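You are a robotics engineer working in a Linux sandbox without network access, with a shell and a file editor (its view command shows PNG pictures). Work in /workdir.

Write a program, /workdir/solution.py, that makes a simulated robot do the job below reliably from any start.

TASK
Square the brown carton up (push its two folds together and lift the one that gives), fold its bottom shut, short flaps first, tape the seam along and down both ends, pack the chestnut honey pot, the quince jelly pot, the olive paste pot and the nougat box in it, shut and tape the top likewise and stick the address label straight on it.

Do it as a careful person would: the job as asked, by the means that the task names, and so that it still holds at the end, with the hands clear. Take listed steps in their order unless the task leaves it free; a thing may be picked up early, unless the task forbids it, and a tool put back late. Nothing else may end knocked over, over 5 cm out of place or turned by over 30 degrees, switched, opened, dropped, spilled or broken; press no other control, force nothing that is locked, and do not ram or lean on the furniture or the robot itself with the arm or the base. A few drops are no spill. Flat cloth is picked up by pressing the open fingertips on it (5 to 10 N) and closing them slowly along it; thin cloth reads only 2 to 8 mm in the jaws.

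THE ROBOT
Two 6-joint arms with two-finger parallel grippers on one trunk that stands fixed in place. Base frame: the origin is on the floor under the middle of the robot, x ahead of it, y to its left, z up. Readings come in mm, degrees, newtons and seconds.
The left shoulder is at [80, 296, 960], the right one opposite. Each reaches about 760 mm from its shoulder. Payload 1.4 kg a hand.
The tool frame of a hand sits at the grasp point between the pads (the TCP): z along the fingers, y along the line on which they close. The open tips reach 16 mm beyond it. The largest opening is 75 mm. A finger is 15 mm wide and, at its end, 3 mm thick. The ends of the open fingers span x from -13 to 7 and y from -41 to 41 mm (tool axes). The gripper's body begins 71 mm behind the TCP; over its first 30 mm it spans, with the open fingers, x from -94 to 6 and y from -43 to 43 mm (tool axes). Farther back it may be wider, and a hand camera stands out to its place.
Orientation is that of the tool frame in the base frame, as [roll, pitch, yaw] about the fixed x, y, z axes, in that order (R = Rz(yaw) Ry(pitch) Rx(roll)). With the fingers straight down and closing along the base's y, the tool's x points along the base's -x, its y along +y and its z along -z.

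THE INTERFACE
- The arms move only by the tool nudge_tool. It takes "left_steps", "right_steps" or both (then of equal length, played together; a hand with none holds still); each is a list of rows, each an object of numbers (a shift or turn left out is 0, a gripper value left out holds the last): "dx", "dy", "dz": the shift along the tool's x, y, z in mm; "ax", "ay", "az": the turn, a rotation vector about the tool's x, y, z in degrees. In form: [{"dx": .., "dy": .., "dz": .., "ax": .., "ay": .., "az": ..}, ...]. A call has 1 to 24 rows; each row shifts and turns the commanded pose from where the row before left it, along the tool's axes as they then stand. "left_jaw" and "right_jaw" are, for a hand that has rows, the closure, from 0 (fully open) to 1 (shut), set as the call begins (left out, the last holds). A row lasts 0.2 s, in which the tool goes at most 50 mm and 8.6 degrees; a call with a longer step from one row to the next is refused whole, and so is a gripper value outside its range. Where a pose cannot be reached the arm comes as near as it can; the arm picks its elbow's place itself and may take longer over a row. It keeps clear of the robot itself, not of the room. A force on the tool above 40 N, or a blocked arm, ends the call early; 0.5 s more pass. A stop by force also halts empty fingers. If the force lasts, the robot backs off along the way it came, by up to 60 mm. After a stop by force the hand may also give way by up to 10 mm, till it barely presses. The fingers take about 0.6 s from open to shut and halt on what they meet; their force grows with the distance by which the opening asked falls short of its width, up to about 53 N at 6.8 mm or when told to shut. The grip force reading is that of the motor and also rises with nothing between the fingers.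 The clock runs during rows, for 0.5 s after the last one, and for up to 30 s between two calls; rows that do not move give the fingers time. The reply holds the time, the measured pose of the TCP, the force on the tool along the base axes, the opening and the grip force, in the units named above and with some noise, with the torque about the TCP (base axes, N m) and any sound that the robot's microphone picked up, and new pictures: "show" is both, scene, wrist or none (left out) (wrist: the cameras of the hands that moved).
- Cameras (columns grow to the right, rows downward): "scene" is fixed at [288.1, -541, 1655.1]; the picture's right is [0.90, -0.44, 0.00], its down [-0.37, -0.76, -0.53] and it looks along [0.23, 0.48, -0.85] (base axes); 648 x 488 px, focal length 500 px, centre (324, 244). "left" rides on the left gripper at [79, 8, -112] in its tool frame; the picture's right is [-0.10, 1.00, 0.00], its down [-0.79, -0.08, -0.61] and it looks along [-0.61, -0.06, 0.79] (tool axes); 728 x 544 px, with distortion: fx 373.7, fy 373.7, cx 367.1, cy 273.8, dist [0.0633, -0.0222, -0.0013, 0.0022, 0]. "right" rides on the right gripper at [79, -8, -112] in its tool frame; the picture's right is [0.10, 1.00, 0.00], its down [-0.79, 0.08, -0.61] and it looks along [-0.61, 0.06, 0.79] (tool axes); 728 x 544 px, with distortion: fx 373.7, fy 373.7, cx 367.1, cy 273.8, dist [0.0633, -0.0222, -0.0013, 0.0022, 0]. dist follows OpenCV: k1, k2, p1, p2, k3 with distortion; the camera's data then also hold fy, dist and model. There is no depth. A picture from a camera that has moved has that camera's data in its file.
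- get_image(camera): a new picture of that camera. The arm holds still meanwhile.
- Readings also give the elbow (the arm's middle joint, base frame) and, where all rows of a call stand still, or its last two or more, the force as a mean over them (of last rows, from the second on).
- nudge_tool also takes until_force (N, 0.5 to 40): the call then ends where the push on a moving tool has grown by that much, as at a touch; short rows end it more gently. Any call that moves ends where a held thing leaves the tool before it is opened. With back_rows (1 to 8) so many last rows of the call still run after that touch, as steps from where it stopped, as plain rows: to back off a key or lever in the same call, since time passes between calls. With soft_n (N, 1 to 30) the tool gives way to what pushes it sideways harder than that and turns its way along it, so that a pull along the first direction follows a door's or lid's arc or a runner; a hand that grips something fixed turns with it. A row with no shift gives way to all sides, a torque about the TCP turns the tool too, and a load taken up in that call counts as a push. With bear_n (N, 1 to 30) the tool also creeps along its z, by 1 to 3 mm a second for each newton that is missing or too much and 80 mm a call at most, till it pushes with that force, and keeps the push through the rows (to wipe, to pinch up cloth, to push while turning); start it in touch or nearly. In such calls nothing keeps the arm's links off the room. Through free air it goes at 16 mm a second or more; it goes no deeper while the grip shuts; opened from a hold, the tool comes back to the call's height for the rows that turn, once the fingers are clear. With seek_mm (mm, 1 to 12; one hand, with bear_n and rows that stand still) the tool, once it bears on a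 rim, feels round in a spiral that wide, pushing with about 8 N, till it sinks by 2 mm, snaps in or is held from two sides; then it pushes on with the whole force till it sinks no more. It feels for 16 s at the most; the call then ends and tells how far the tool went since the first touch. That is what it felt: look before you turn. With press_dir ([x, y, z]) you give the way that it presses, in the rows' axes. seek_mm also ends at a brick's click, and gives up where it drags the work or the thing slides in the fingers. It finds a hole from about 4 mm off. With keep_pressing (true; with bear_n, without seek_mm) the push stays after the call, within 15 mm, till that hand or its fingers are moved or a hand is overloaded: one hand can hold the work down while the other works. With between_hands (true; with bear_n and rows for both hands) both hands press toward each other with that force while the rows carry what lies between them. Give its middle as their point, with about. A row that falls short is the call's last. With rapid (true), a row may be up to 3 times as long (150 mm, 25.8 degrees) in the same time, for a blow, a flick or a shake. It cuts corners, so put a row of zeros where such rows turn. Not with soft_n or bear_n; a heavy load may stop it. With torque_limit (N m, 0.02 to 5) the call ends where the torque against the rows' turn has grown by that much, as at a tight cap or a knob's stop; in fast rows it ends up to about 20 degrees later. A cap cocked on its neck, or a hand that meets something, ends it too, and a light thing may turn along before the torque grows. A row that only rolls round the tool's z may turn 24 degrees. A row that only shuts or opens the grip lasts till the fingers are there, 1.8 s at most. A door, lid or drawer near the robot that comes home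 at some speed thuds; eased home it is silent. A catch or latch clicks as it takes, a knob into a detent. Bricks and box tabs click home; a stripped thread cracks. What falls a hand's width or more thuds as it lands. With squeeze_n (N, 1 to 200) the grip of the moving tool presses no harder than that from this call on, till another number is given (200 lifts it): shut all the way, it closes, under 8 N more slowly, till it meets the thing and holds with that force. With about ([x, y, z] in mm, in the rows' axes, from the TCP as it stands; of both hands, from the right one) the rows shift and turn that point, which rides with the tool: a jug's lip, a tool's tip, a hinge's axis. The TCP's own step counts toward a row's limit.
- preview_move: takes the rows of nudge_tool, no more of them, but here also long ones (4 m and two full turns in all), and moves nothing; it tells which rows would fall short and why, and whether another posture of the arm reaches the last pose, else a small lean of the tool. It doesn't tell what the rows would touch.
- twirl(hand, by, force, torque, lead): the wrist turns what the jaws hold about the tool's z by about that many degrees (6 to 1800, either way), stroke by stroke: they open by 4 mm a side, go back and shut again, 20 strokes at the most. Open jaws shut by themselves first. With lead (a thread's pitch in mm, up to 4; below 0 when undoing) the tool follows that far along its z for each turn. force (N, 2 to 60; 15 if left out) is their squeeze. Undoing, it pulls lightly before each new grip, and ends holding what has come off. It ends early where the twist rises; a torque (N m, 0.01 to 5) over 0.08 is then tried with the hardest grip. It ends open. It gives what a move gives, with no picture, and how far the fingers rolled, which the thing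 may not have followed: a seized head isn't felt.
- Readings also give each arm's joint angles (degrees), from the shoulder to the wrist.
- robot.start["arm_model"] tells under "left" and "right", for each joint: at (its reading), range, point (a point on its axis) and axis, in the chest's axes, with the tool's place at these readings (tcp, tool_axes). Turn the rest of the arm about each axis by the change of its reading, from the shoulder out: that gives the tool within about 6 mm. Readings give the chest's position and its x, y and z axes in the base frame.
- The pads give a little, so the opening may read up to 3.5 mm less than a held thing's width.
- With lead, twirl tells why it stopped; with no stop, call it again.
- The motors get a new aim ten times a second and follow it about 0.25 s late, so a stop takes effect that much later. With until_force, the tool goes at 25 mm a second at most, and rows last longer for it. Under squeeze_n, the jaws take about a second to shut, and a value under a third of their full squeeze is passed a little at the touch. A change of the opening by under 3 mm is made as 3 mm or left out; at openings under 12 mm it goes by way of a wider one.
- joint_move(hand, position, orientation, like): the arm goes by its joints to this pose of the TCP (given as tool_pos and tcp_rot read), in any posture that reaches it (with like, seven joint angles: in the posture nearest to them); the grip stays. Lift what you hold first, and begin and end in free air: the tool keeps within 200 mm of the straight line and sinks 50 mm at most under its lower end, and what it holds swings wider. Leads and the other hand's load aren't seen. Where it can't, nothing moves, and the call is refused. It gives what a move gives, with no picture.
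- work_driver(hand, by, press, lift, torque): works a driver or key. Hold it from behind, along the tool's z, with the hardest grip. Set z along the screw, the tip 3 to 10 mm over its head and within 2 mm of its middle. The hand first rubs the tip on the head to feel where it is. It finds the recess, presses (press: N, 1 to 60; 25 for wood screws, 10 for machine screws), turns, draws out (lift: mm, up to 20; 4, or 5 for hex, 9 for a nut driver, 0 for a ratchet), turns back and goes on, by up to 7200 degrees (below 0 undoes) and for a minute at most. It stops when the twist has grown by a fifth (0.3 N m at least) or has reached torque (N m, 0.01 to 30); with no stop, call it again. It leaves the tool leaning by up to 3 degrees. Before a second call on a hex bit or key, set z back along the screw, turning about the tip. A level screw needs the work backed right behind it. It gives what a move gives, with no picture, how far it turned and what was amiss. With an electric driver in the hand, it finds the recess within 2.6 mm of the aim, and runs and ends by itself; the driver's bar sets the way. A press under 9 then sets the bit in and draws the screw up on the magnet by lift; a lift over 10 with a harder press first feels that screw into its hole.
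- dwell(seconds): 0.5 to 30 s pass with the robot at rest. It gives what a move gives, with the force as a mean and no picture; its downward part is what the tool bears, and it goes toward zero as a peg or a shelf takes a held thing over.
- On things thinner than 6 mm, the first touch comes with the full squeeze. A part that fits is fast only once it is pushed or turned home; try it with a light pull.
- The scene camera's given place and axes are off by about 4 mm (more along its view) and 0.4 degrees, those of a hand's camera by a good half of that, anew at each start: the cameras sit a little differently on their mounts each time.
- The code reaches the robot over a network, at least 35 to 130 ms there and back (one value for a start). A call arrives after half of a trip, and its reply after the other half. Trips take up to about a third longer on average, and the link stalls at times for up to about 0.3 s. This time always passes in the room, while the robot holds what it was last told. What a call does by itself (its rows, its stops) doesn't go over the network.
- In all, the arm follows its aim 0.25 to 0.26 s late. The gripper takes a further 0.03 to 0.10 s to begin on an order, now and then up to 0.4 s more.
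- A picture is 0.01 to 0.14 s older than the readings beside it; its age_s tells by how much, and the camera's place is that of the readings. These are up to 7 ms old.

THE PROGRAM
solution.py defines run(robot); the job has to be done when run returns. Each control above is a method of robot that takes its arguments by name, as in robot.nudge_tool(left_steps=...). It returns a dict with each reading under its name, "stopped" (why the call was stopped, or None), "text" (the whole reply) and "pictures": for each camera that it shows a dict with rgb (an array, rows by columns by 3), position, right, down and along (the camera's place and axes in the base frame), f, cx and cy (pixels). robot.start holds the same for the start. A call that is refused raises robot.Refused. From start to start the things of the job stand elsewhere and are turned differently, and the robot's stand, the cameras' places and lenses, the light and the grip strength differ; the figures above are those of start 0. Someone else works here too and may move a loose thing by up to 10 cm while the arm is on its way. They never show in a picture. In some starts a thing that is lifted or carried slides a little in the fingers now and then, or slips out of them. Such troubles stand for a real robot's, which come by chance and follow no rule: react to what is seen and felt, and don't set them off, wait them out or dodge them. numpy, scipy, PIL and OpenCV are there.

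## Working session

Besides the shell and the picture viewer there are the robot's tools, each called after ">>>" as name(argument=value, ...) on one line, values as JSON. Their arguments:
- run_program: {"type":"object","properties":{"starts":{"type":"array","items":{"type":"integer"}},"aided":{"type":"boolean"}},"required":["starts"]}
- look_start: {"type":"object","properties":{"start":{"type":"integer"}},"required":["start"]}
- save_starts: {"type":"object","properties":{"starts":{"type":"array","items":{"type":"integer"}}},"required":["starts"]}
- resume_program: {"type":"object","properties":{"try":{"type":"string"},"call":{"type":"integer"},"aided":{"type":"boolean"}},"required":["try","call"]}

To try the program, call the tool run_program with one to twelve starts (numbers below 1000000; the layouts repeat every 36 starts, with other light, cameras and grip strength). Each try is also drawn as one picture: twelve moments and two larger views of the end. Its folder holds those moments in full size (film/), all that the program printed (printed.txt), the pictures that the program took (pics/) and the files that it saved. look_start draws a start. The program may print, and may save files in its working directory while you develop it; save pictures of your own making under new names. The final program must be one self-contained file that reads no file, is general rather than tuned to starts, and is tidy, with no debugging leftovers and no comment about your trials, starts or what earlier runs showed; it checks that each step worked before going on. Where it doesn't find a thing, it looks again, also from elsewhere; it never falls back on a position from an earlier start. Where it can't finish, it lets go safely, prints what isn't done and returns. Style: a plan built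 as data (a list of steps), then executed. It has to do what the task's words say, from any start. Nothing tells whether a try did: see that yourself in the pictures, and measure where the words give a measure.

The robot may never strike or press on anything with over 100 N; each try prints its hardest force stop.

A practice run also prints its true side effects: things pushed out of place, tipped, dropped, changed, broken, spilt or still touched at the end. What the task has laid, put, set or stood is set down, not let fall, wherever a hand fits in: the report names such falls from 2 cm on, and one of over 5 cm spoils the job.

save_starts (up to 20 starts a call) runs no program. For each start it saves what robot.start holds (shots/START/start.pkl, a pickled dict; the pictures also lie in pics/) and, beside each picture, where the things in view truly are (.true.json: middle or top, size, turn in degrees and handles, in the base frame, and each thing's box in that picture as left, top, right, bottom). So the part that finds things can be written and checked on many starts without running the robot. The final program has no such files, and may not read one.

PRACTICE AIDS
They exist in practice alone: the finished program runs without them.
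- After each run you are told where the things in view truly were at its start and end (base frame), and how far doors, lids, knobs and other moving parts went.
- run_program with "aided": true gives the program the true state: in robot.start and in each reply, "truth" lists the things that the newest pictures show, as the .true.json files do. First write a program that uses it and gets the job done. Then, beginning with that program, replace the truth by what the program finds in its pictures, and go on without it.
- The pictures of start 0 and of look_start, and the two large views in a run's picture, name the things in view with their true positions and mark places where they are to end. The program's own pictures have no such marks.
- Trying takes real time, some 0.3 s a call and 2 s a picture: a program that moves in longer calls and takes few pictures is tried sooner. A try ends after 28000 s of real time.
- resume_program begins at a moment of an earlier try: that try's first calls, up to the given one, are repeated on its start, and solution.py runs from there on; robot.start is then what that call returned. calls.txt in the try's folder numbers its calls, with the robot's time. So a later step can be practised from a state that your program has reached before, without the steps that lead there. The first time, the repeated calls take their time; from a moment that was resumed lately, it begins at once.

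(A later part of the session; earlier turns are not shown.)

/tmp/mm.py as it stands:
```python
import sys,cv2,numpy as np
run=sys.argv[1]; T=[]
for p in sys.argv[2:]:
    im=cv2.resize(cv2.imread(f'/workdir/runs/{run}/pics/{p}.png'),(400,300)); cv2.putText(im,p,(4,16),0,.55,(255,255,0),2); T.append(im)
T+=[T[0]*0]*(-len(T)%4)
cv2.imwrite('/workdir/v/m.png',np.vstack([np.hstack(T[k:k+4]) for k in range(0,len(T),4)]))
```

View /workdir/runs/126_start412/film.png

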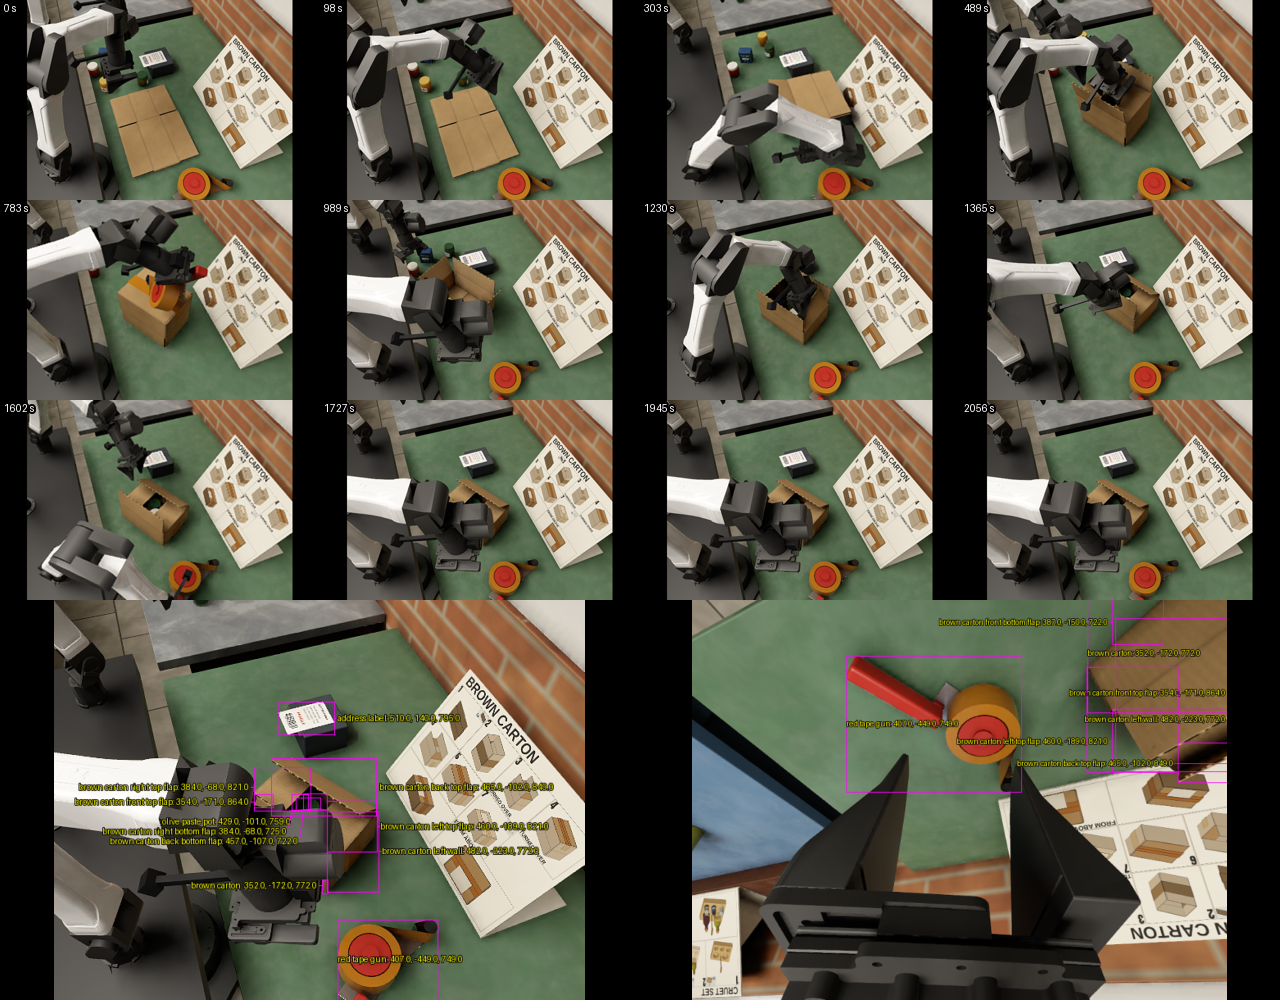

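```bash
cd /workdir && python /tmp/mm.py 126_start412 733_scene 735_left 758_scene 760_right 762_right 780_scene 782_right 840_left; grep -n "def swing_flaps" -A26 src/d_carton.py; grep -n "def seal" -A62 src/i_tape.py; grep -n "def pushes" -A30 src/g_flaps.py;  grep -n "def folding" -A12 src/g_flaps.py; sed -n '705,765p' runs/126_start412/calls.txt | awk '{printf "%s:%s:%s ",$1,$2,substr($4,1,3)}'
```

```text
129:def swing_flaps(carton, end, walls, fit):
130-    """The carton with these flaps swung to where it covers the most card and the least else in a fit's pictures."""
131-    gains = [(view.like('taped card') - view.like('table') - view.like('white')) * (hidden['taped card'] == 0)
132-             * (norm(view.frame[:3, 3] - carton.frame[:3, 3]) / view.focal[0]) ** 2
133-             for view, hidden in zip(fit.views, fit.hidden)]
134-    frames = [fit.frame(index) for index in range(len(gains))]
135-    for wall in walls:
136-        index, was = 4 + 4 * end + wall, carton.flaps[end, wall]
137-        angles = np.r_[was, np.arange(-42, 90, 6)]
138-        score, parts = -25 * np.abs(angles - was), carton.parts()
139-        flaps = [carton.folded(end, {wall: angle}).parts()[index] for angle in angles]
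140-        for view, frame, gain in zip(fit.views, frames, gains):
141-            open_gain = gain * (view.outline(parts[:index] + parts[index + 1:], frame) == 0)
142-            score += [open_gain[view.outline([flap], frame) > 0].sum() for flap in flaps]
143-        carton = carton.folded(end, {wall: angles[score.argmax()]})
144-    return carton
145-
146-
147-def unevenness(views, carton):
148-    """How unevenly its long walls are lit. Lying or standing, its outline is much the same, but an open end is no wall."""
149-    misses, grid = [[0.1] * 10], [(x, 0, z) for x in range(-90, 91, 12) for z in range(-24, 25, 12)]
150-    for view, wall in product(views, (FRONT, BACK)):
151-        points = np.vstack([place(box.frame, grid) for box in (carton.boxes()[wall], carton.flap(TOP, wall))])
152-        points = points[view.sees(points) & (unit(view.frame[:3, 3] - points) @ carton.outward(wall) > 0.25)]
153-        if len(points) > 10:
154-            level = view.at(view.colours[..., 1:].sum(-1), view.project(points))
155-            misses.append(np.minimum(np.abs(level - np.median(level)), 0.5))
283:    def seal(self, end):
284-        if end not in self.taped:
285-            self.bring_to(self.bench)
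286-            try:
287-                holding_way, shut = self.beside_seam(end, 10)
288-            except NoRoom:
289-                self.bring_to(self.bench - (10, 15), 0)
290-                holding_way, shut = self.beside_seam(end, 2)
291-            ajar, as_taken = self.carton, self.take_gun()
292-            try:
293-                self.hold_shut(shut)
294-                self.set_gun(as_taken)
295-                if self.tape(holding_way):
296-                    self.taped.add(end)
297-            finally:
298-                self.rig.things['carton'] += ajar.boxes() * (end not in self.taped)
299-            self.put_gun()
300-            self.find_carton([RIGHT], shear=0.3, flaps=3, others=[ajar] * (end not in self.taped))
301-        if end not in self.taped or not all(map(self.tape_shows, HANDS)):
302-            self.taped.discard(end)
303-            raise Trouble('the tape does not run along the seam and down both ends')
304-
305-    def tape_shows(self, hand):
306-        """Whether the tape is seen to run down the end wall on a hand's side."""
307-        rig, frame = self.rig, seam_of(self.carton)
308-        if hand == LEFT:
309-            frame = frame @ pose((LENGTH + 2 * CARD) * X, spin(2, 180))
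310-        leg, moves = [(0, y, z) for z in (-10, -20) for y in (-8, 8)], frame @ pose(np.outer(range(-10, 11, 5), Y))
311-        for sight in (vec(1, 0, -1), vec(1, .5, -.7), vec(1, -.5, -.7)):
312-            view = rig.look(hand, frame[:3, 3], frame[:3, :3] @ sight, 260)
313-            shows = view is not None and match([view], [('tape', leg, 1)], moves).max() > 0.75
314-            HOOK(self, 'taped', [view], frame)
315-            print('tape seen', hand, view and match([view], [('tape', leg, 1)], moves).max().round(2))
316-            if shows:
317-                break
318-        rig.park(hand)
319-        return shows
41:    def pushes(self, states, end, wall, outs, sideways, toward, width=0.0, count=4000):
42-        """Ways for a fingertip to follow a flap, beginning clear of it; and their cost.
43-
44-        The tip slips from outs[0] to outs[1] from the hinge, at a place in the range sideways, counted from
45-        the flap's middle toward a direction. Of open fingers, the outer one pushes and both end level.
46-        """
47-        random, outward = self.rig.random, states[0].outward(wall)
48-        side = np.cross(Z, outward) * np.sign(np.cross(Z, outward) @ toward)
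49-        angles = np.array([state.flaps[end, wall] for state in states])
50-        share = (angles - angles[0]) / (angles[-1] - angles[0])
51-        points, normals = map(np.array, zip(*[state.on_flap(end, wall, out) for state, out
52-                                              in zip(states, outs[0] + share * (outs[1] - outs[0]))]))
53-        points[0] += 12 * normals[0] + 30 * Z
54-        points[1:] += 6 * normals[1:] * (share[1:, None] == 0)
55-        points = points + random.uniform(*sideways, (count, 1, 1)) * side
56-        first = random.uniform(-15, 55, count)
57-        last = np.zeros(count) if width else random.uniform(-25, 55, count)
58-        lean = (first[:, None] + np.outer(last - first, share))[..., None]
59-        slant = random.uniform(-50, 50, (count, 1, 1)) + random.uniform(-25, 25, (count, 1, 1)) * (1 - share[:, None])
60-        pointing = -(outward * sin(lean) + Z * cos(lean)) * cos(slant) + side * sin(slant)
61-        if width:
62-            flip = random.choice([-1, 1], (count, 1, 1))
63-            rotation = axes(pointing, y=outward * flip)
64-            points = points - rotation[..., 1] * flip * (width / 2 + TIP_HALF[1])
65-        else:
66-            rotation = axes(pointing, random.normal(0, 1, (count, 1, 3)) * (1, 1, 0))
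67-        return touching(points, normals, rotation), 0.2 * np.abs(first - 25) + 0.1 * np.abs(slant[:, -1, 0])
68-
69-    def bend(self, states, end, walls, corner=None):
70-        """Each hand pinches the flap of its wall and takes it through the carton's states; they keep hold."""
71-        rig, ways, other = self.rig, {}, None
10:    def folding(self, end, *stages, start=None):
11-        """The carton at moments on its way through stages of flap angles; the first moment comes twice."""
12-        states = [start or self.carton] * 2
13-        for goals in stages:
14-            start = states[-1].flaps[end]
15-            count = int(max(abs(goal - start[wall]) for wall, goal in goals.items()) / 14) + 1
16-            states += [states[-1].folded(end, {wall: start[wall] + k / count * (goal - start[wall])
17-                                               for wall, goal in goals.items()}) for k in range(1, count + 1)]
18-        return states
19-
20-    def pinches(self, states, end, wall, corner=None, count=4000):
21-        """Ways for a hand to pinch a flap and go with it, beginning clear of it; and their cost.
22-
705:1342.8:nud 706:1344.0:nud 707:1345.3:nud 708:1346.5:nud 709:1355.2:dwe 710:1360.6:nud 711:1364.7:nud 712:1364.8:get 713:1366.4:nud 714:1366.5:get 715:1368.9:nud 716:1369.0:get 717:1374.9:nud 718:1379.3:nud 719:1380.6:nud 720:1382.3:nud 721:1383.5:nud 722:1384.8:nud 723:1386.0:nud 724:1387.3:nud 725:1388.5:nud 726:1389.7:nud 727:1391.0:nud 728:1392.2:nud 729:1393.4:nud 730:1394.7:nud 731:1395.9:nud 732:1397.5:nud 733:1400.4:nud 734:1400.5:get 735:1403.0:nud 736:1403.1:get 737:1404.8:get 738:1407.5:nud 739:1407.6:get 740:1410.5:nud 741:1410.7:get 742:1417.4:nud 743:1418.6:nud 744:1419.8:nud 745:1421.1:nud 746:1422.3:nud 747:1424.6:nud 748:1424.7:get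 749:1426.6:nud 750:1430.6:nud 751:1431.9:nud 752:1433.9:nud 753:1436.7:nud 754:1438.1:nud 755:1443.5:nud 756:1446.3:nud 757:1446.4:get 758:1447.7:nud 759:1451.5:nud 760:1452.7:nud 761:1453.9:nud 762:1455.2:nud 763:1456.4:nud 764:1457.6:nud 765:1458.8:nud 
```

View /workdir/v/m.png

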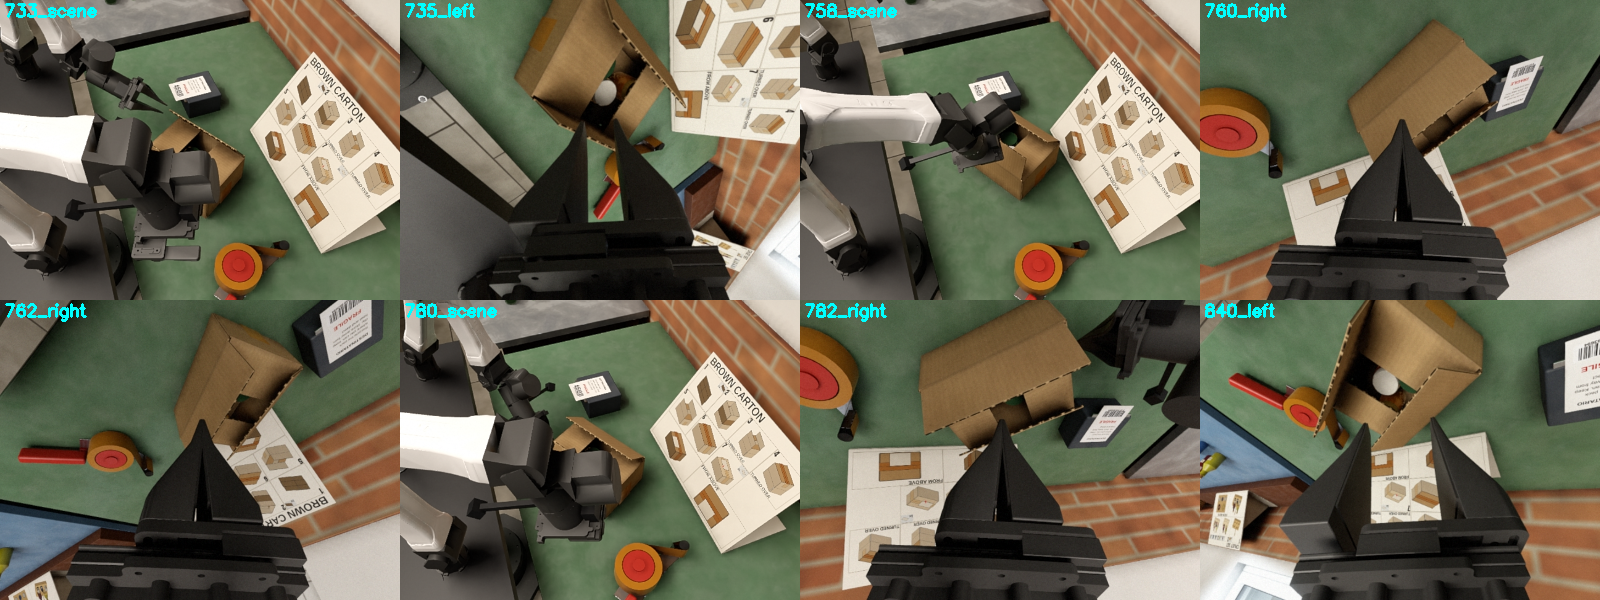

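>>> save_starts(starts=[412])

```text
shots/412: start.pkl, pics/000_scene.true.json, pics/000_right.true.json, pics/000_left.true.json
```

```bash
cd /workdir; ls src; cat src/g_flaps.py
```

```text
a_geom.py
b_vision.py
c_rig.py
d_carton.py
d_things.py
e_job.py
f_square.py
g_flaps.py
h_goods.py
i_tape.py
j_label.py
k_run.py

    # ---- the flaps

    def sides(self):
        """The walls at the seam's left and right end, the far one and the near one."""
        left = self.carton.wall_toward(SEAM)
        far = self.carton.wall_toward(np.cross(self.carton.outward(left), Z), (FRONT, BACK))
        return left, (left + 2) % 4, far, (far + 2) % 4

    def folding(self, end, *stages, start=None):
        """The carton at moments on its way through stages of flap angles; the first moment comes twice."""
        states = [start or self.carton] * 2
        for goals in stages:
            start = states[-1].flaps[end]
            count = int(max(abs(goal - start[wall]) for wall, goal in goals.items()) / 14) + 1
            states += [states[-1].folded(end, {wall: start[wall] + k / count * (goal - start[wall])
                                               for wall, goal in goals.items()}) for k in range(1, count + 1)]
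        return states

    def pinches(self, states, end, wall, corner=None, count=4000):
        """Ways for a hand to pinch a flap and go with it, beginning clear of it; and their cost.

        It is taken at its free edge, or at the corner that lies toward a direction.
        """
        random, flaps = self.rig.random, [state.flap(end, wall) for state in states]
        along, slant = random.uniform(-1, 1, count) * (flaps[0].half[0] - 20), random.uniform(-62, 62, count)
        depth, cost = np.full(count, 20.0), 0.1 * np.abs(slant)
        if corner is not None:
            sign, depth = np.sign(flaps[0].frame[:3, 0] @ corner), random.uniform(16, 30, count)
            along, slant = sign * (flaps[0].half[0] - random.uniform(14, 24, count)), sign * (65 + slant / 3)
        rotation = spin(1, slant) @ DOWN @ spin(2, random.choice([0, 180], count))
        grips = pose(np.outer(along, X) + np.outer(FLAP / 2 - depth, Z), rotation)
        ways = np.array([flap.frame for flap in flaps]) @ grips[:, None]
        ways[:, 0] = ways[:, 0] @ pose(-52 * Z)
        return ways, cost

    def pinch(self, hand, way):
        if not 1.7 < self.grasp(hand, way[0], way[1], 32, 30) < 6:
            raise Trouble('the flap is not in the fingers')

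    def pushes(self, states, end, wall, outs, sideways, toward, width=0.0, count=4000):
        """Ways for a fingertip to follow a flap, beginning clear of it; and their cost.

        The tip slips from outs[0] to outs[1] from the hinge, at a place in the range sideways, counted from
        the flap's middle toward a direction. Of open fingers, the outer one pushes and both end level.
        """
        random, outward = self.rig.random, states[0].outward(wall)
        side = np.cross(Z, outward) * np.sign(np.cross(Z, outward) @ toward)
        angles = np.array([state.flaps[end, wall] for state in states])
        share = (angles - angles[0]) / (angles[-1] - angles[0])
        points, normals = map(np.array, zip(*[state.on_flap(end, wall, out) for state, out
                                              in zip(states, outs[0] + share * (outs[1] - outs[0]))]))
        points[0] += 12 * normals[0] + 30 * Z
        points[1:] += 6 * normals[1:] * (share[1:, None] == 0)
        points = points + random.uniform(*sideways, (count, 1, 1)) * side
        first = random.uniform(-15, 55, count)
        last = np.zeros(count) if width else random.uniform(-25, 55, count)
        lean = (first[:, None] + np.outer(last - first, share))[..., None]
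        slant = random.uniform(-50, 50, (count, 1, 1)) + random.uniform(-25, 25, (count, 1, 1)) * (1 - share[:, None])
        pointing = -(outward * sin(lean) + Z * cos(lean)) * cos(slant) + side * sin(slant)
        if width:
            flip = random.choice([-1, 1], (count, 1, 1))
            rotation = axes(pointing, y=outward * flip)
            points = points - rotation[..., 1] * flip * (width / 2 + TIP_HALF[1])
        else:
            rotation = axes(pointing, random.normal(0, 1, (count, 1, 3)) * (1, 1, 0))
        return touching(points, normals, rotation), 0.2 * np.abs(first - 25) + 0.1 * np.abs(slant[:, -1, 0])

    def bend(self, states, end, walls, corner=None):
        """Each hand pinches the flap of its wall and takes it through the carton's states; they keep hold."""
        rig, ways, other = self.rig, {}, None
        for hand, wall in walls.items():
            skip = ['other'] * (other is None and len(walls) > 1)
            ways[hand] = self.pick(hand, states, self.pinches(states, end, wall, corner), 16, skip, other)
            other = rig[hand].reach(ways[hand])[0]
        for hand, way in ways.items():
            self.pinch(hand, way)
        rig.move({hand: way[2:-1] for hand, way in ways.items()}, step=7, twist=3.5, hold=15)
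        rig.settle({hand: way[-2] for hand, way in ways.items()})
        print('   bent', *[change_between(rig[hand].tool, way[-2]) for hand, way in ways.items()], *[rig[hand].force for hand in ways])
        rig.move({hand: way[-1] for hand, way in ways.items()}, step=7, twist=3.5)
        self.keep(states[-1])

    def lean_flap(self, end, wall):
        """The right hand leans a short flap in and keeps hold; it pulls the carton square and into place meanwhile."""
        carton = self.carton
        square = carton.opened_to(135 - carton.opened / 2, (wall + 2) % 4)
        states = [carton, carton, square] + [square.folded(end, {wall: angle})
                                             for angle in np.linspace(carton.flaps[end, wall], 52, 6)[1:]]
        there = states[-1].changed(opened=90).placed(self.bench, self.sides()[0], SEAM)
        self.bend(states + [there, there.folded(end, {wall: 30})], end, {RIGHT: wall})

    def span_flaps(self, end, carton, skip=()):
        """How the right hand's open fingers push the right short flap down and come to rest on both."""
        _, right, far, _ = self.sides()
        states = self.folding(end, {right: 97}, start=carton)
        with self.rig.keeping_free([carton.folded(end, {far: angle}).flap(end, far) for angle in (20, 40, 60, 80)]):
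            return states, self.pick(RIGHT, states, self.pushes(states, end, right, (70, 72), (15, 55), -FAR, 75), 75, skip)

    def lean_left_flap(self, end):
        left = self.sides()[0]
        if self.carton.flaps[end, left] < 18:
            self.spread_long_flaps(end, -2 if self.troubled else 2.5)
            self.lean_flap(end, left)
            self.let_go(RIGHT)
            self.find_carton([RIGHT], shear=4, flaps=3)
        if self.carton.flaps[end, left] < 18:
            raise Trouble('the short flap does not go in')

    def spread_long_flaps(self, end, most):
        """Bends the long flaps out if they lean in by more than an angle, so that the short ones pass between them."""
        for wall in self.sides()[2:]:
            if self.carton.flaps[end, wall] > most:
                states = self.folding(end, {wall: -20}, {wall: -8})
                self.let_go(first_possible(lambda hand: self.bend(states, end, {hand: wall}) or hand, (RIGHT, LEFT)))
                self.clear_hands()

    def fold_short_flaps(self, end):
        """Folds both short flaps down and leans the far long one over them, which keeps them there."""
        rig, (left, right, far, _) = self.rig, self.sides()
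        if self.carton.flaps[end, far] > 22:
            return self.keep(self.carton.folded(end, {left: 86, right: 86}))
        if self.carton.flaps[end, right] < 18:
            self.lean_flap(end, right)
            self.find_carton([LEFT], shear=3, flaps=3, reach=30)
        else:
            self.bring_to(self.bench)
            self.keep(self.carton.folded(end, {left: 25, right: 25}))
        HOOK(self, 'locked')
        states = self.folding(end, {left: 99})
        later = rig.joints(RIGHT, self.span_flaps(end, states[-1], ['other'])[1])
        with rig.keeping_free([Balls(*rig[RIGHT].balls(later[[0, 2, 4, -1]], 75))]):
            way = self.pick(LEFT, states, self.pushes(states, end, left, (33, 37), (-55, 55), FAR))
        self.follow({LEFT: way}, {LEFT: 0}, states[-1], 0)
        self.release(RIGHT)
        self.find_carton([RIGHT], shear=2, flaps=4, reach=30)
        HOOK(self, 'shortL')
        states, way = self.span_flaps(end, self.carton)
        self.follow({RIGHT: way}, {RIGHT: 75}, states[-1])
        rig.back_off(LEFT, 40)
        self.keep(self.carton.folded(end, {left: 95}))
        HOOK(self, 'shorts')
        try:
            self.find_carton([LEFT], shear=2, flaps=2, reach=40)
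            self.lean_long_flap(end, far)
        finally:
            rig.move({RIGHT: way[-2::-1]}, step=14)
        self.keep(self.carton.folded(end, {left: 86, right: 86}))
        rig.park(RIGHT)
        self.let_go(LEFT)
        self.find_carton([LEFT], shear=2, flaps=4)
        if self.carton.flaps[end, far] < 22:
            raise Trouble('the long flap does not stay over the short ones')

    def fold_long_flaps(self, end):
        far, near = self.sides()[2:]
        self.bring_to(self.bench)
        if end == BOTTOM and self.carton.flaps[end, near] < 22:
            self.lean_long_flap(end, near)
            self.let_go(LEFT)
            self.find_carton([LEFT], shear=2, flaps=4)
        HOOK(self, 'long')
        self.crease(end)
        if self.carton.flaps[end, [far, near]].min() < 38:
            raise Trouble('the long flaps spring back too far')

    def lean_long_flap(self, end, wall):
        """The left hand takes a long flap by its corner, bends it as far as there is room and keeps hold."""
        def bend(angle):
            states = self.folding(end, {wall: angle}) + [self.carton.folded(end, {wall: 0.6 * angle})]
            self.bend(states, end, {LEFT: wall}, SEAM)
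        first_possible(bend, (70, 63, 57, 52, 47))

    def crease(self, end):
        """Presses both long flaps right down, so that they spring back less; an upright one waits for the other."""
        rig, (far, near) = self.rig, self.sides()[2:]
        states = self.folding(end, {far: 89} | ({near: 89} if self.carton.flaps[end, near] > 18 else {}), {near: 89})
        top = pose(self.carton.frame[:3, 3] + HINGE[FRONT] * Z, axes(Z, SEAM))
        rig.grip(LEFT, 0)
        with rig.keeping_free([block((-300, -30), (-200, 200), (100, 400), top)]):
            left = self.pick(LEFT, states, self.pushes(states, end, far, (65, 60), (0, 15), SEAM), skip=['other'])
        right = self.pick(RIGHT, states, self.pushes(states, end, near, (65, 60), (-15, 0), SEAM),
                          other=rig[LEFT].reach(left)[0])
        self.follow({LEFT: left, RIGHT: right}, {LEFT: 0, RIGHT: 0}, self.carton.folded(end, {far: 48, near: 48}))
        rig.robot.dwell(seconds=8)
        rig.move({LEFT: left[-2::-1], RIGHT: right[-2::-1]}, step=14)
        rig.park(LEFT)
        self.find_carton([RIGHT], shear=1, flaps=4, reach=30)

    # ---- turning over

    def clasps(self, path, wall, spot, count=3000):
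        """Ways for shut fingertips to press on a wall and go with the carton, beginning and ending clear; and their cost.

        The spot is given in the carton's axes, from the wall's middle. The hand may tip less than the carton,
        which then swings on the fingertips by its own weight.
        """
        random, frames = self.rig.random, np.array([state.boxes()[wall].frame for state in path])
        own_axes = frames[0, :3, :3].T @ path[0].frame[:3, :3]
        around, slant, lag = random.uniform((0, 25, 0), (360, 72, 0.7), (count, 1, 3)).T[..., None].swapaxes(1, 2)
        rotation = axes((X * cos(around) + Z * sin(around)) * sin(slant) + Y * cos(slant), random.normal(0, 1, (count, 1, 3)))
        rotation = spin(1, own_axes[1, 0] * lag[..., 0] * [path[0].tipped - state.tipped for state in path]) @ rotation
        grips = touching(own_axes @ spot - CARD / 2 * Y, -Y, rotation)
        grips[:, [0, -1]] = shifted(grips[:, [0, -1]], -22 * Y)
        return frames @ grips, (0.3 * np.abs(slant - 45) + 60 * lag).ravel()

    def tip_over(self, goal, spot, lift=14.0, run_in=0.0):
        """Takes the carton between both hands' fingertips and sets it down as the goal shows it.

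        It may run in low over the table at the end: if it hangs askew, its edge then drags and rights it.
        """
        rig, start = self.rig, self.carton
        short = goal.moved(pose(run_in * goal.ahead))
        change = np.r_[short.spot[:2] - start.spot[:2], wrap(goal.spot[2] - start.spot[2])]
        path = [start.changed(spot=start.spot + change * k, tipped=start.tipped + k * (goal.tipped - start.tipped))
                for k in np.linspace(0, 1, 7)]
        heights = np.array([place(state.frame, spot)[2] for state in path])
        lifts = lift + np.maximum.accumulate(heights) - heights
        low = [short.changed(lift=29), goal.changed(lift=25)] * bool(run_in)
        path = [start] * 2 + [state.changed(lift=height) for state, height in zip(path, lifts)] + low + [goal] * 2
        walls = dict(zip(HANDS, self.sides()))
        right = self.pick(RIGHT, path, self.clasps(path, walls[RIGHT], spot), skip=['other'])
        left = self.pick(LEFT, path, self.clasps(path, walls[LEFT], spot), other=rig.joints(RIGHT, right))
        ways = {LEFT: left, RIGHT: right}
        for hand, way in ways.items():
            rig.travel(hand, way[0], jaws={hand: 0}, margin=15)
            rig.guide(hand, TIP)
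        for k, force in [(0, 0), (1, 0), (1, 3), *((k, 12) for k in range(1, len(path) - 1)), (-2, 0), (-1, 0)]:
            outward = {hand: path[k].outward(wall) for hand, wall in walls.items()}
            off = rig.glide({hand: ways[hand][k] for hand in HANDS}, {hand: -force * outward[hand] for hand in HANDS})
            HOOK(self, k, off)
            print('   clasp', k, round(sum(off[hand][:3] @ outward[hand] for hand in HANDS)))
            if sum(off[hand][:3] @ outward[hand] for hand in HANDS) > 40:
                rig.glide({hand: shifted(ways[hand][k], 15 * outward[hand]) for hand in HANDS})
                raise Trouble('the carton has slipped from between the fingertips')
        self.keep(goal)
        rig.park(RIGHT)
        self.find_carton([RIGHT], shear=1, flaps=3, others=[goal.changed(tipped=start.tipped)] * bool(lift))

    def bring_to(self, middle, within=45.0):
        """Slides the carton to a place, with its seam the usual way, unless it stands so."""
        goal = self.carton.placed(middle, self.sides()[2], FAR)
        if norm(goal.rim() - self.carton.rim()).max() > within:
            self.tip_over(goal, (0, 0, 0), 0)

    def turn_upright(self):
        """Tips the carton by quarter turns, each time holding it where it comes to hang as it is to stand."""
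        self.make_room()
        for _ in range(4):
            if self.carton.tipped == 90:
                self.tip_over(self.carton.changed(tipped=0).placed(self.bench, self.sides()[0], SEAM), (0, 60, 2))
            elif self.carton.tipped == 0:
                upright = self.carton.changed(tipped=-90).placed(self.packing, self.sides()[0], SEAM)
                first_possible(lambda run_in: self.tip_over(upright, (0, 5, 30), 10, run_in), (50, 25, 0))
        if self.carton.tipped != -90:
            raise Trouble('the carton does not come upright')

    def swing_short_flaps(self, angle, rest, middle):
        """Both hands bend the short top flaps to an angle, from which they spring back, and draw the carton to a place."""
        left, right = self.sides()[:2]
        states = self.folding(TOP, {left: angle, right: angle}) + [self.carton.folded(TOP, {left: rest, right: rest})]
        self.bend(states + [states[-1].placed(middle, left, SEAM)] * 2, TOP, {LEFT: left, RIGHT: right})
        for hand in HANDS:
            self.let_go(hand)
        self.rig.park(LEFT)
        self.find_carton([RIGHT], shear=0.3, flaps=5)

    def raise_short_flaps(self):
        for name in GOODS:
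            self.rig.things.pop(name, None)
        self.spread_long_flaps(TOP, 1.3)
        first_possible(lambda angle: self.swing_short_flaps(angle, KEPT * angle - 12, self.bench), (18, 10, 3))

    def open_out(self):
        self.swing_short_flaps(-52, -28, self.packing)
        self.rig.park(RIGHT)
```

```bash
cd /workdir; cat dev/replay.py; grep -n "def find_carton" -A48 src/*.py | cut -d- -f3- | head -120; grep -n "def seal" -A60 src/*.py | cut -d- -f3-
```

```text
"""views of an unaided run, rebuilt from its pictures"""
from dv import *
import glob,json,io,contextlib
def pic(path):
    d=json.load(open(path[:-3]+'json')); d['rgb']=cv2.imread(path)[:,:,::-1].copy(); return d
class Rb:
    truth={}
    def get_image(s,camera): return {'pictures':{camera:pic(s.path)}}
def rebuild(run,start):
    rb=Rb(); rb.start=pickle.load(open(f'/workdir/shots/{start}/start.pkl','rb')); job=Job(rb); rig=job.rig
    files={int(f.split('/')[-1].split('_')[0]):f for f in glob.glob(f'/workdir/runs/{run}_start{start}/pics/*.png')}
    def view(n,w=75):
        rb.path=files[n]; cam=rb.path.split('_')[-1][:-4]
        if cam in HANDS: rig[cam].width=w
        return rig.picture(cam)
    main.View.hide_balls=lambda *a:None
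    ns=sorted(files)[1:20]; views=[view(n) for n in ns]; spot=spot_flat_carton(views[:3])
    fit=Fit(flat_shape,spot,(30,30,6),views,48,sway=rig.camera_pose,extra_spread=np.r_[ARM_SPREAD,ARM_SPREAD,SCENE_SPREAD])
    for h,e in zip(HANDS,fit.extra[:-6].reshape(2,-1)): rig[h].calibrate(e)
    rig.scene_error=fit.extra[-6:]; print('cal',fit.quality,fit.values); job.keep(Carton(fit.values))
    return job,view
if __name__=='__main__':
    os.makedirs('/workdir/runs/129_start415',exist_ok=True); os.chdir('/workdir/runs/129_start415')
    job,view=rebuild(123,415); rig=job.rig
    for n,v in {HONEY:(221,195,0),QUINCE:(431,269,0),NOUGAT:(356,156,-70)}.items(): rig.things[n]=[good_at(n,*v)]
    vs=[view(n,12) for n in (113,115,116,118,121)]; job.keep_label(spot_label(vs))
    for k in (3,4,5): pack_views(job,vs[:k],f'sf_{k}.pkl',a=(OLIVE,vec(232,-6,753),50*k,job.screens(OLIVE)),t=dict(centre=[238,-10,753],yaw=0,tilt=0))
    job,view=rebuild(123,419); rig=job.rig
    vs=[view(617,12),view(619,12),view(620)]
    for n in GOODS: rig.things[n]=[spot_good(n,vs+[view(632)],vec(400,250,753),300,[]) or good_at(n,0,0)]; print(n,rig.things[n][0].frame[:2,3])
    h=spot_good(HONEY,[view(592),view(593)],vec(330,130,753),100,[]); print('before',h and h.frame[:2,3])
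    c=Carton((0,0,0),90,-90).folded(BOTTOM,dict.fromkeys(range(4),90)).placed(vec(380,-55),1,SEAM); job.keep(c)
    pack_views(job,vs,'sf_419.pkl',a=(HONEY,vec(329,132,753),150,job.screens(HONEY)),t=dict(centre=rig.things[HONEY][0].frame[:3,3],yaw=0,tilt=0))
src/e_job.py:219:    def find_carton(self, hands, shear=1.0, flaps=1.5, reach=110.0, others=()):
        """Looks at the carton, from more places if need be, and keeps it as it is found: as expected, or like others."""
        rig, views, carton, turned = self.rig, [self.rig.picture('scene')], self.carton, 20
        for angle, distance, enough in ((0, 400, 0.82), (45, 440, 0.78), (-45, 480, 0.72), (0, 520, 0.58)):
            for hand in hands:
                sight = unit((carton.frame[:3, 3] - shoulder_axis(hand)) * (1, 1, 0)) @ spin(2, angle)
                views += filter(None, [rig.look(hand, carton.frame[:3, 3], 0.7 * sight - Z, distance, firm=0.5)])
            if angle < 0:
                reach, turned, shear = 170, 70, shear if self.taped else 16
            guesses = [carton.changed(opened=max(carton.opened + k * shear, FLAT)) for k in ((-1, 0, 1) if shear > 4 else (0,))]
            found = [self.measure(views, likeliest_place(views, guess, reach, range(-turned, turned + 1, 5)), shear, flaps)
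                     for guess in (*guesses, *others)]
            if self.taped and any(other.tipped != carton.tipped for other in others):
                uneven = np.array([unevenness(views, state) for _, state in found])
                found = [(quality - 2 * more, state) for (quality, state), more in zip(found, uneven - uneven.min())]
            print('   found', *[(round(float(q), 2), s.tipped) for q, s in found])
            quality, best = max(found, key=lambda one: one[0])
            self.views = views  # dev
            if quality > enough:
                self.passing = []
                return self.keep(best)
        raise Trouble('the carton is not to be seen as it should be')

    # ---- hands at work

    def pick(self, hand, states, offers, width=0.0, skip=(), other=None):
        """The best of the ways on offer, while the carton goes through its states."""
        work, self.passing = in_turn([state.boxes() for state in states]), states
        way = offers[0][self.rig.choose(hand, *offers, ('carton', *skip), width, work, other=other)]
        print(hand, self.rig.chosen, way[1, :3, 3], way[1, :3, 2] * 100, way[-1, :3, 2] * 100)
        return way

    def follow(self, ways, widths, outcome, force=5.0):
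        """Takes hands to the beginnings of their ways and along them together, pushing ahead with their fingertips."""
        rig = self.rig
        for hand, way in ways.items():
            rig.travel(hand, way[0], jaws={hand: widths[hand]}, margin=15)
            rig.guide(hand, TIP)
        count, ahead = len(way), dict.fromkeys(ways, 0 * Z)
        for k in [0, *range(count), count - 1]:
            steps = {hand: place(way[k], TIP) - place(way[k - 1], TIP) for hand, way in ways.items()}
            ahead |= {hand: unit(step) for hand, step in steps.items() if k > 1 and norm(step) > 1}
            off = rig.glide({hand: way[k] for hand, way in ways.items()}, {hand: force * ahead[hand] for hand in ways}, 7, 4)
            print('   off', k, *[o[:3] for o in off.values()], *[rig[hand].force for hand in ways])
        self.keep(outcome)

    def grasp(self, hand, before, frame, width, squeeze):
        """Takes the open fingers to a frame from one before it, and shuts them."""
        rig = self.rig
src/i_tape.py:283:    def seal(self, end):
        if end not in self.taped:
            self.bring_to(self.bench)
            try:
                holding_way, shut = self.beside_seam(end, 10)
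            except NoRoom:
                self.bring_to(self.bench - (10, 15), 0)
                holding_way, shut = self.beside_seam(end, 2)
            ajar, as_taken = self.carton, self.take_gun()
            try:
                self.hold_shut(shut)
                self.set_gun(as_taken)
                if self.tape(holding_way):
                    self.taped.add(end)
            finally:
                self.rig.things['carton'] += ajar.boxes() * (end not in self.taped)
            self.put_gun()
            self.find_carton([RIGHT], shear=0.3, flaps=3, others=[ajar] * (end not in self.taped))
        if end not in self.taped or not all(map(self.tape_shows, HANDS)):
            self.taped.discard(end)
            raise Trouble('the tape does not run along the seam and down both ends')

    def tape_shows(self, hand):
        """Whether the tape is seen to run down the end wall on a hand's side."""
        rig, frame = self.rig, seam_of(self.carton)
        if hand == LEFT:
            frame = frame @ pose((LENGTH + 2 * CARD) * X, spin(2, 180))
        leg, moves = [(0, y, z) for z in (-10, -20) for y in (-8, 8)], frame @ pose(np.outer(range(-10, 11, 5), Y))
        for sight in (vec(1, 0, -1), vec(1, .5, -.7), vec(1, -.5, -.7)):
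            view = rig.look(hand, frame[:3, 3], frame[:3, :3] @ sight, 260)
            shows = view is not None and match([view], [('tape', leg, 1)], moves).max() > 0.75
            HOOK(self, 'taped', [view], frame)
            print('tape seen', hand, view and match([view], [('tape', leg, 1)], moves).max().round(2))
            if shows:
                break
        rig.park(hand)
        return shows
```

```bash
cd /workdir; grep -n "fold_long\|fold the\|long flaps" runs/126_start412/printed.txt | head; cat src/k_run.py; sed -n 195,219p src/e_job.py; grep -n "def beside_seam" -A45 src/i_tape.py | cut -d- -f2-; cat dev/verify.py
```

```text
PLAN = [
    ('find the flat carton', Job.survey),
    ('find the other things', Job.find_the_rest),
    ('lay the carton out', Job.lay_out),
    ('square the carton up', Job.square_up),
    ('stand it on its head', Job.stand_on_head),
    ('push it on till it stays square', Job.set_square),
    ('lean a short bottom flap in', Job.lean_left_flap, BOTTOM),
    ('fold the short bottom flaps down', Job.fold_short_flaps, BOTTOM),
    ('fold the long bottom flaps over them', Job.fold_long_flaps, BOTTOM),
    ('tape its bottom', Job.seal, BOTTOM),
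    ('turn it upright', Job.turn_upright),
    ('open its top out', Job.open_out),
    *[(f'pack the {name}', Job.pack, name) for name in GOODS],
    ('see that all goods are in', Job.check_goods),
    ('raise the short top flaps', Job.raise_short_flaps),
    ('lean a short top flap in', Job.lean_left_flap, TOP),
    ('fold the short top flaps down', Job.fold_short_flaps, TOP),
    ('fold the long top flaps over them', Job.fold_long_flaps, TOP),
    ('tape its top', Job.seal, TOP),
    ('stick the label on', Job.stick_label),
    ('see that the label is on', Job.check_label),
    ('lay the gun back', Job.return_gun),
    ('take the hands clear', Job.clear_hands),
]


def run(robot):
    job = Job(robot)
    for index, (_, step, *arguments) in enumerate(PLAN):
        try:
            job.attempt(step, *arguments)
        except Trouble as trouble:
            print(f'Stopped: {trouble}. Not done:', '; '.join(name for name, *_ in PLAN[index:]))
            return
    print('The carton is packed, taped and labelled.')
        overhang = np.maximum(self.front - 25 - outlines[..., 0].min(1), 0)
        stretch = sum(np.maximum(norm(wish + moves[:, :2, 3] - shoulder_axis(hand)[:2]) - reach, 0)
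                      for hand, reach in zip(HANDS, reaches))
        tight = self.room_around(outlines, (25, 25, 80, 25)) + np.maximum(-20 - moves[:, 0, 3], 0)
        return wish + moves[np.argmin(far + stretch + 3 * (tight + overhang)), :2, 3]

    def measure(self, views, guess, shear, flaps):
        """How well the carton fits these pictures, and how it stands; its angles may be off the guess by shear and flaps."""
        def carton(values):
            return guess.changed(spot=values[:3], opened=values[3], flaps=values[4:].reshape(2, 4))

        def fitted(start):
            return Fit(lambda values: {'taped card': carton(values).parts()},
                       np.r_[start.spot, start.opened, start.flaps.ravel()],
                       np.r_[12, 12, 4, shear, spread.ravel()], views, 16, {'taped card': screens})
        spread, screens = np.where(guess.flaps == 90, 0.01, flaps), self.screens('carton', 'leaflet')
        fit = fitted(guess)
        end = guess.upper_end
        swung = swing_flaps(carton(fit.values), end, np.flatnonzero(spread[end] > 2), fit)
        if np.abs(swung.flaps - carton(fit.values).flaps).max() > 5:
            fit = max(fit, fitted(swung), key=lambda one: one.quality)
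        found = carton(fit.values)
        return fit.quality * (fit.matched > 30), found.changed(flaps=np.where(guess.flaps == 90, 90, found.flaps))

    def find_carton(self, hands, shear=1.0, flaps=1.5, reach=110.0, others=()):
223:    def beside_seam(self, end, need):
        """How the left fingertips come to hold the carton down where the gun can pass them; and the shut carton."""
        rig, count, shut = self.rig, 5000, self.carton.folded(end, dict.fromkeys(range(4), 90))
        rotation, lean = self.leaning(count, 0.6, vec(0.1, -0.4, -1))
        spots = place(seam_of(shut), rig.random.uniform((150, -70, 0), (200, -45, 0), (count, 3)))
        ways = np.stack([touching(spots + height * Z, Z, rotation) for height in (34, 0, 0, 0)], 1)
        passing = np.array([*map(self.holding, STROKE['round the edge'][:2] + STROKE['tilt back'][:1] + STROKE['cut'][:1])])
        with rig.keeping_free([box for frame in passing for box in gun_boxes(frame @ inverse(self.gun_hold))]):
            return ways[rig.choose(LEFT, ways, 0.2 * lean, ['carton'], 0, shut.boxes(), 25, need,
                                   other=rig.joints(RIGHT, passing))], shut

    def tape(self, holding_way):
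        """Rolls the tape up the right end, along the seam and down the left end, and cuts it there.

        Tells whether it has stayed in one piece till then.
        """
        rig = self.rig
        rig.heard.clear()
        wall = self.roll_up_to_wall(STROKE['to the end'])
        self.roll_till('rip', STROKE['make it take'], wall, 0)
        self.roll(STROKE['up'], wall)
        if 'rip' not in rig.heard:
            self.roll([(-70, 14, -30, 0, 0)])
            self.lift_off(LEFT, 85)
            raise Trouble('the tape does not take')
        self.roll(STROKE['onto the top'], wall)
        self.roll(STROKE['along'])
        self.lift_off(LEFT)
        rig.park(LEFT)
        self.roll(STROKE['on'])
        rig.travel(LEFT, holding_way[0], jaws={LEFT: 0}, margin=15)
        self.press(LEFT, holding_way[:2], 12)
        wall = self.roll_up_to_wall(STROKE['round the edge'])
        self.roll(STROKE['down'], wall)
        torn = rig.heard.count('snap')
        self.roll(STROKE['tilt back'], wall)
        lean = self.roll_till('snap', STROKE['cut'], wall, torn)[2]
        self.roll([(258, -40, lean - 3, 0, 0), (275, -36, 35, 0, 0)], wall)
        self.lift_off(LEFT)
        rig.park(LEFT)
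        rig.shift(RIGHT, 90 * Z)
        print('rips', rig.heard.count('rip'), torn, rig.heard.count('snap'))
        return not torn

    def put_gun(self):
        """Lowers the gun till the table bears it, which is sooner if it has slid in the fingers."""
import sys,glob,os,cv2,numpy as np
rows=[]
for d in sorted(sum([glob.glob(f'/workdir/runs/{a}*') for a in sys.argv[1:]],[])):
    P=sorted((int(os.path.basename(f).split('_')[0]),f.split('_')[-1][0],f) for f in glob.glob(d+'/pics/*.png'))
    g=[i for i in range(1,len(P)) if P[i][0]-P[i-1][0]>52 and P[i-1][1]=='r']
    def ends(i):
        j=next(k for k in range(i+2,len(P)) if P[k][1]=='l' and P[k-1][1]!='s')
        while P[j+1][1]=='l': j+=1
        k=j+1
        while k+1<len(P) and P[k+1][1]=='r': k+=1
        return [j,k]
    try:
        b,t=ends(g[0]),ends(g[-1])
        ins=[i for i in range(b[1]+1,g[-1]) if P[i][1]=='l' and P[i][0]-P[i-1][0]>10 and P[i+1][0]-P[i][0]>2][-1]
        lab=next(i for i in range(t[1]+1,len(P)) if P[i][1]=='r' and P[i][0]-P[i-1][0]>25)
        idx=b+[ins]+t+[lab]
    except Exception as e: print(d,'?',repr(e)); idx=list(range(len(P)-6,len(P)))
    ims=[cv2.resize(cv2.imread(P[i][2])[0:330,147:587],(252,189),interpolation=cv2.INTER_AREA) for i in idx]
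    cv2.putText(ims[0],d.split('start')[1],(4,22),0,.8,(0,255,255),2); rows.append(np.hstack(ims)); print(d[14:],len(g),[P[i][0] for i in idx])
cv2.imwrite('/workdir/v/m.png',np.vstack(rows))
```

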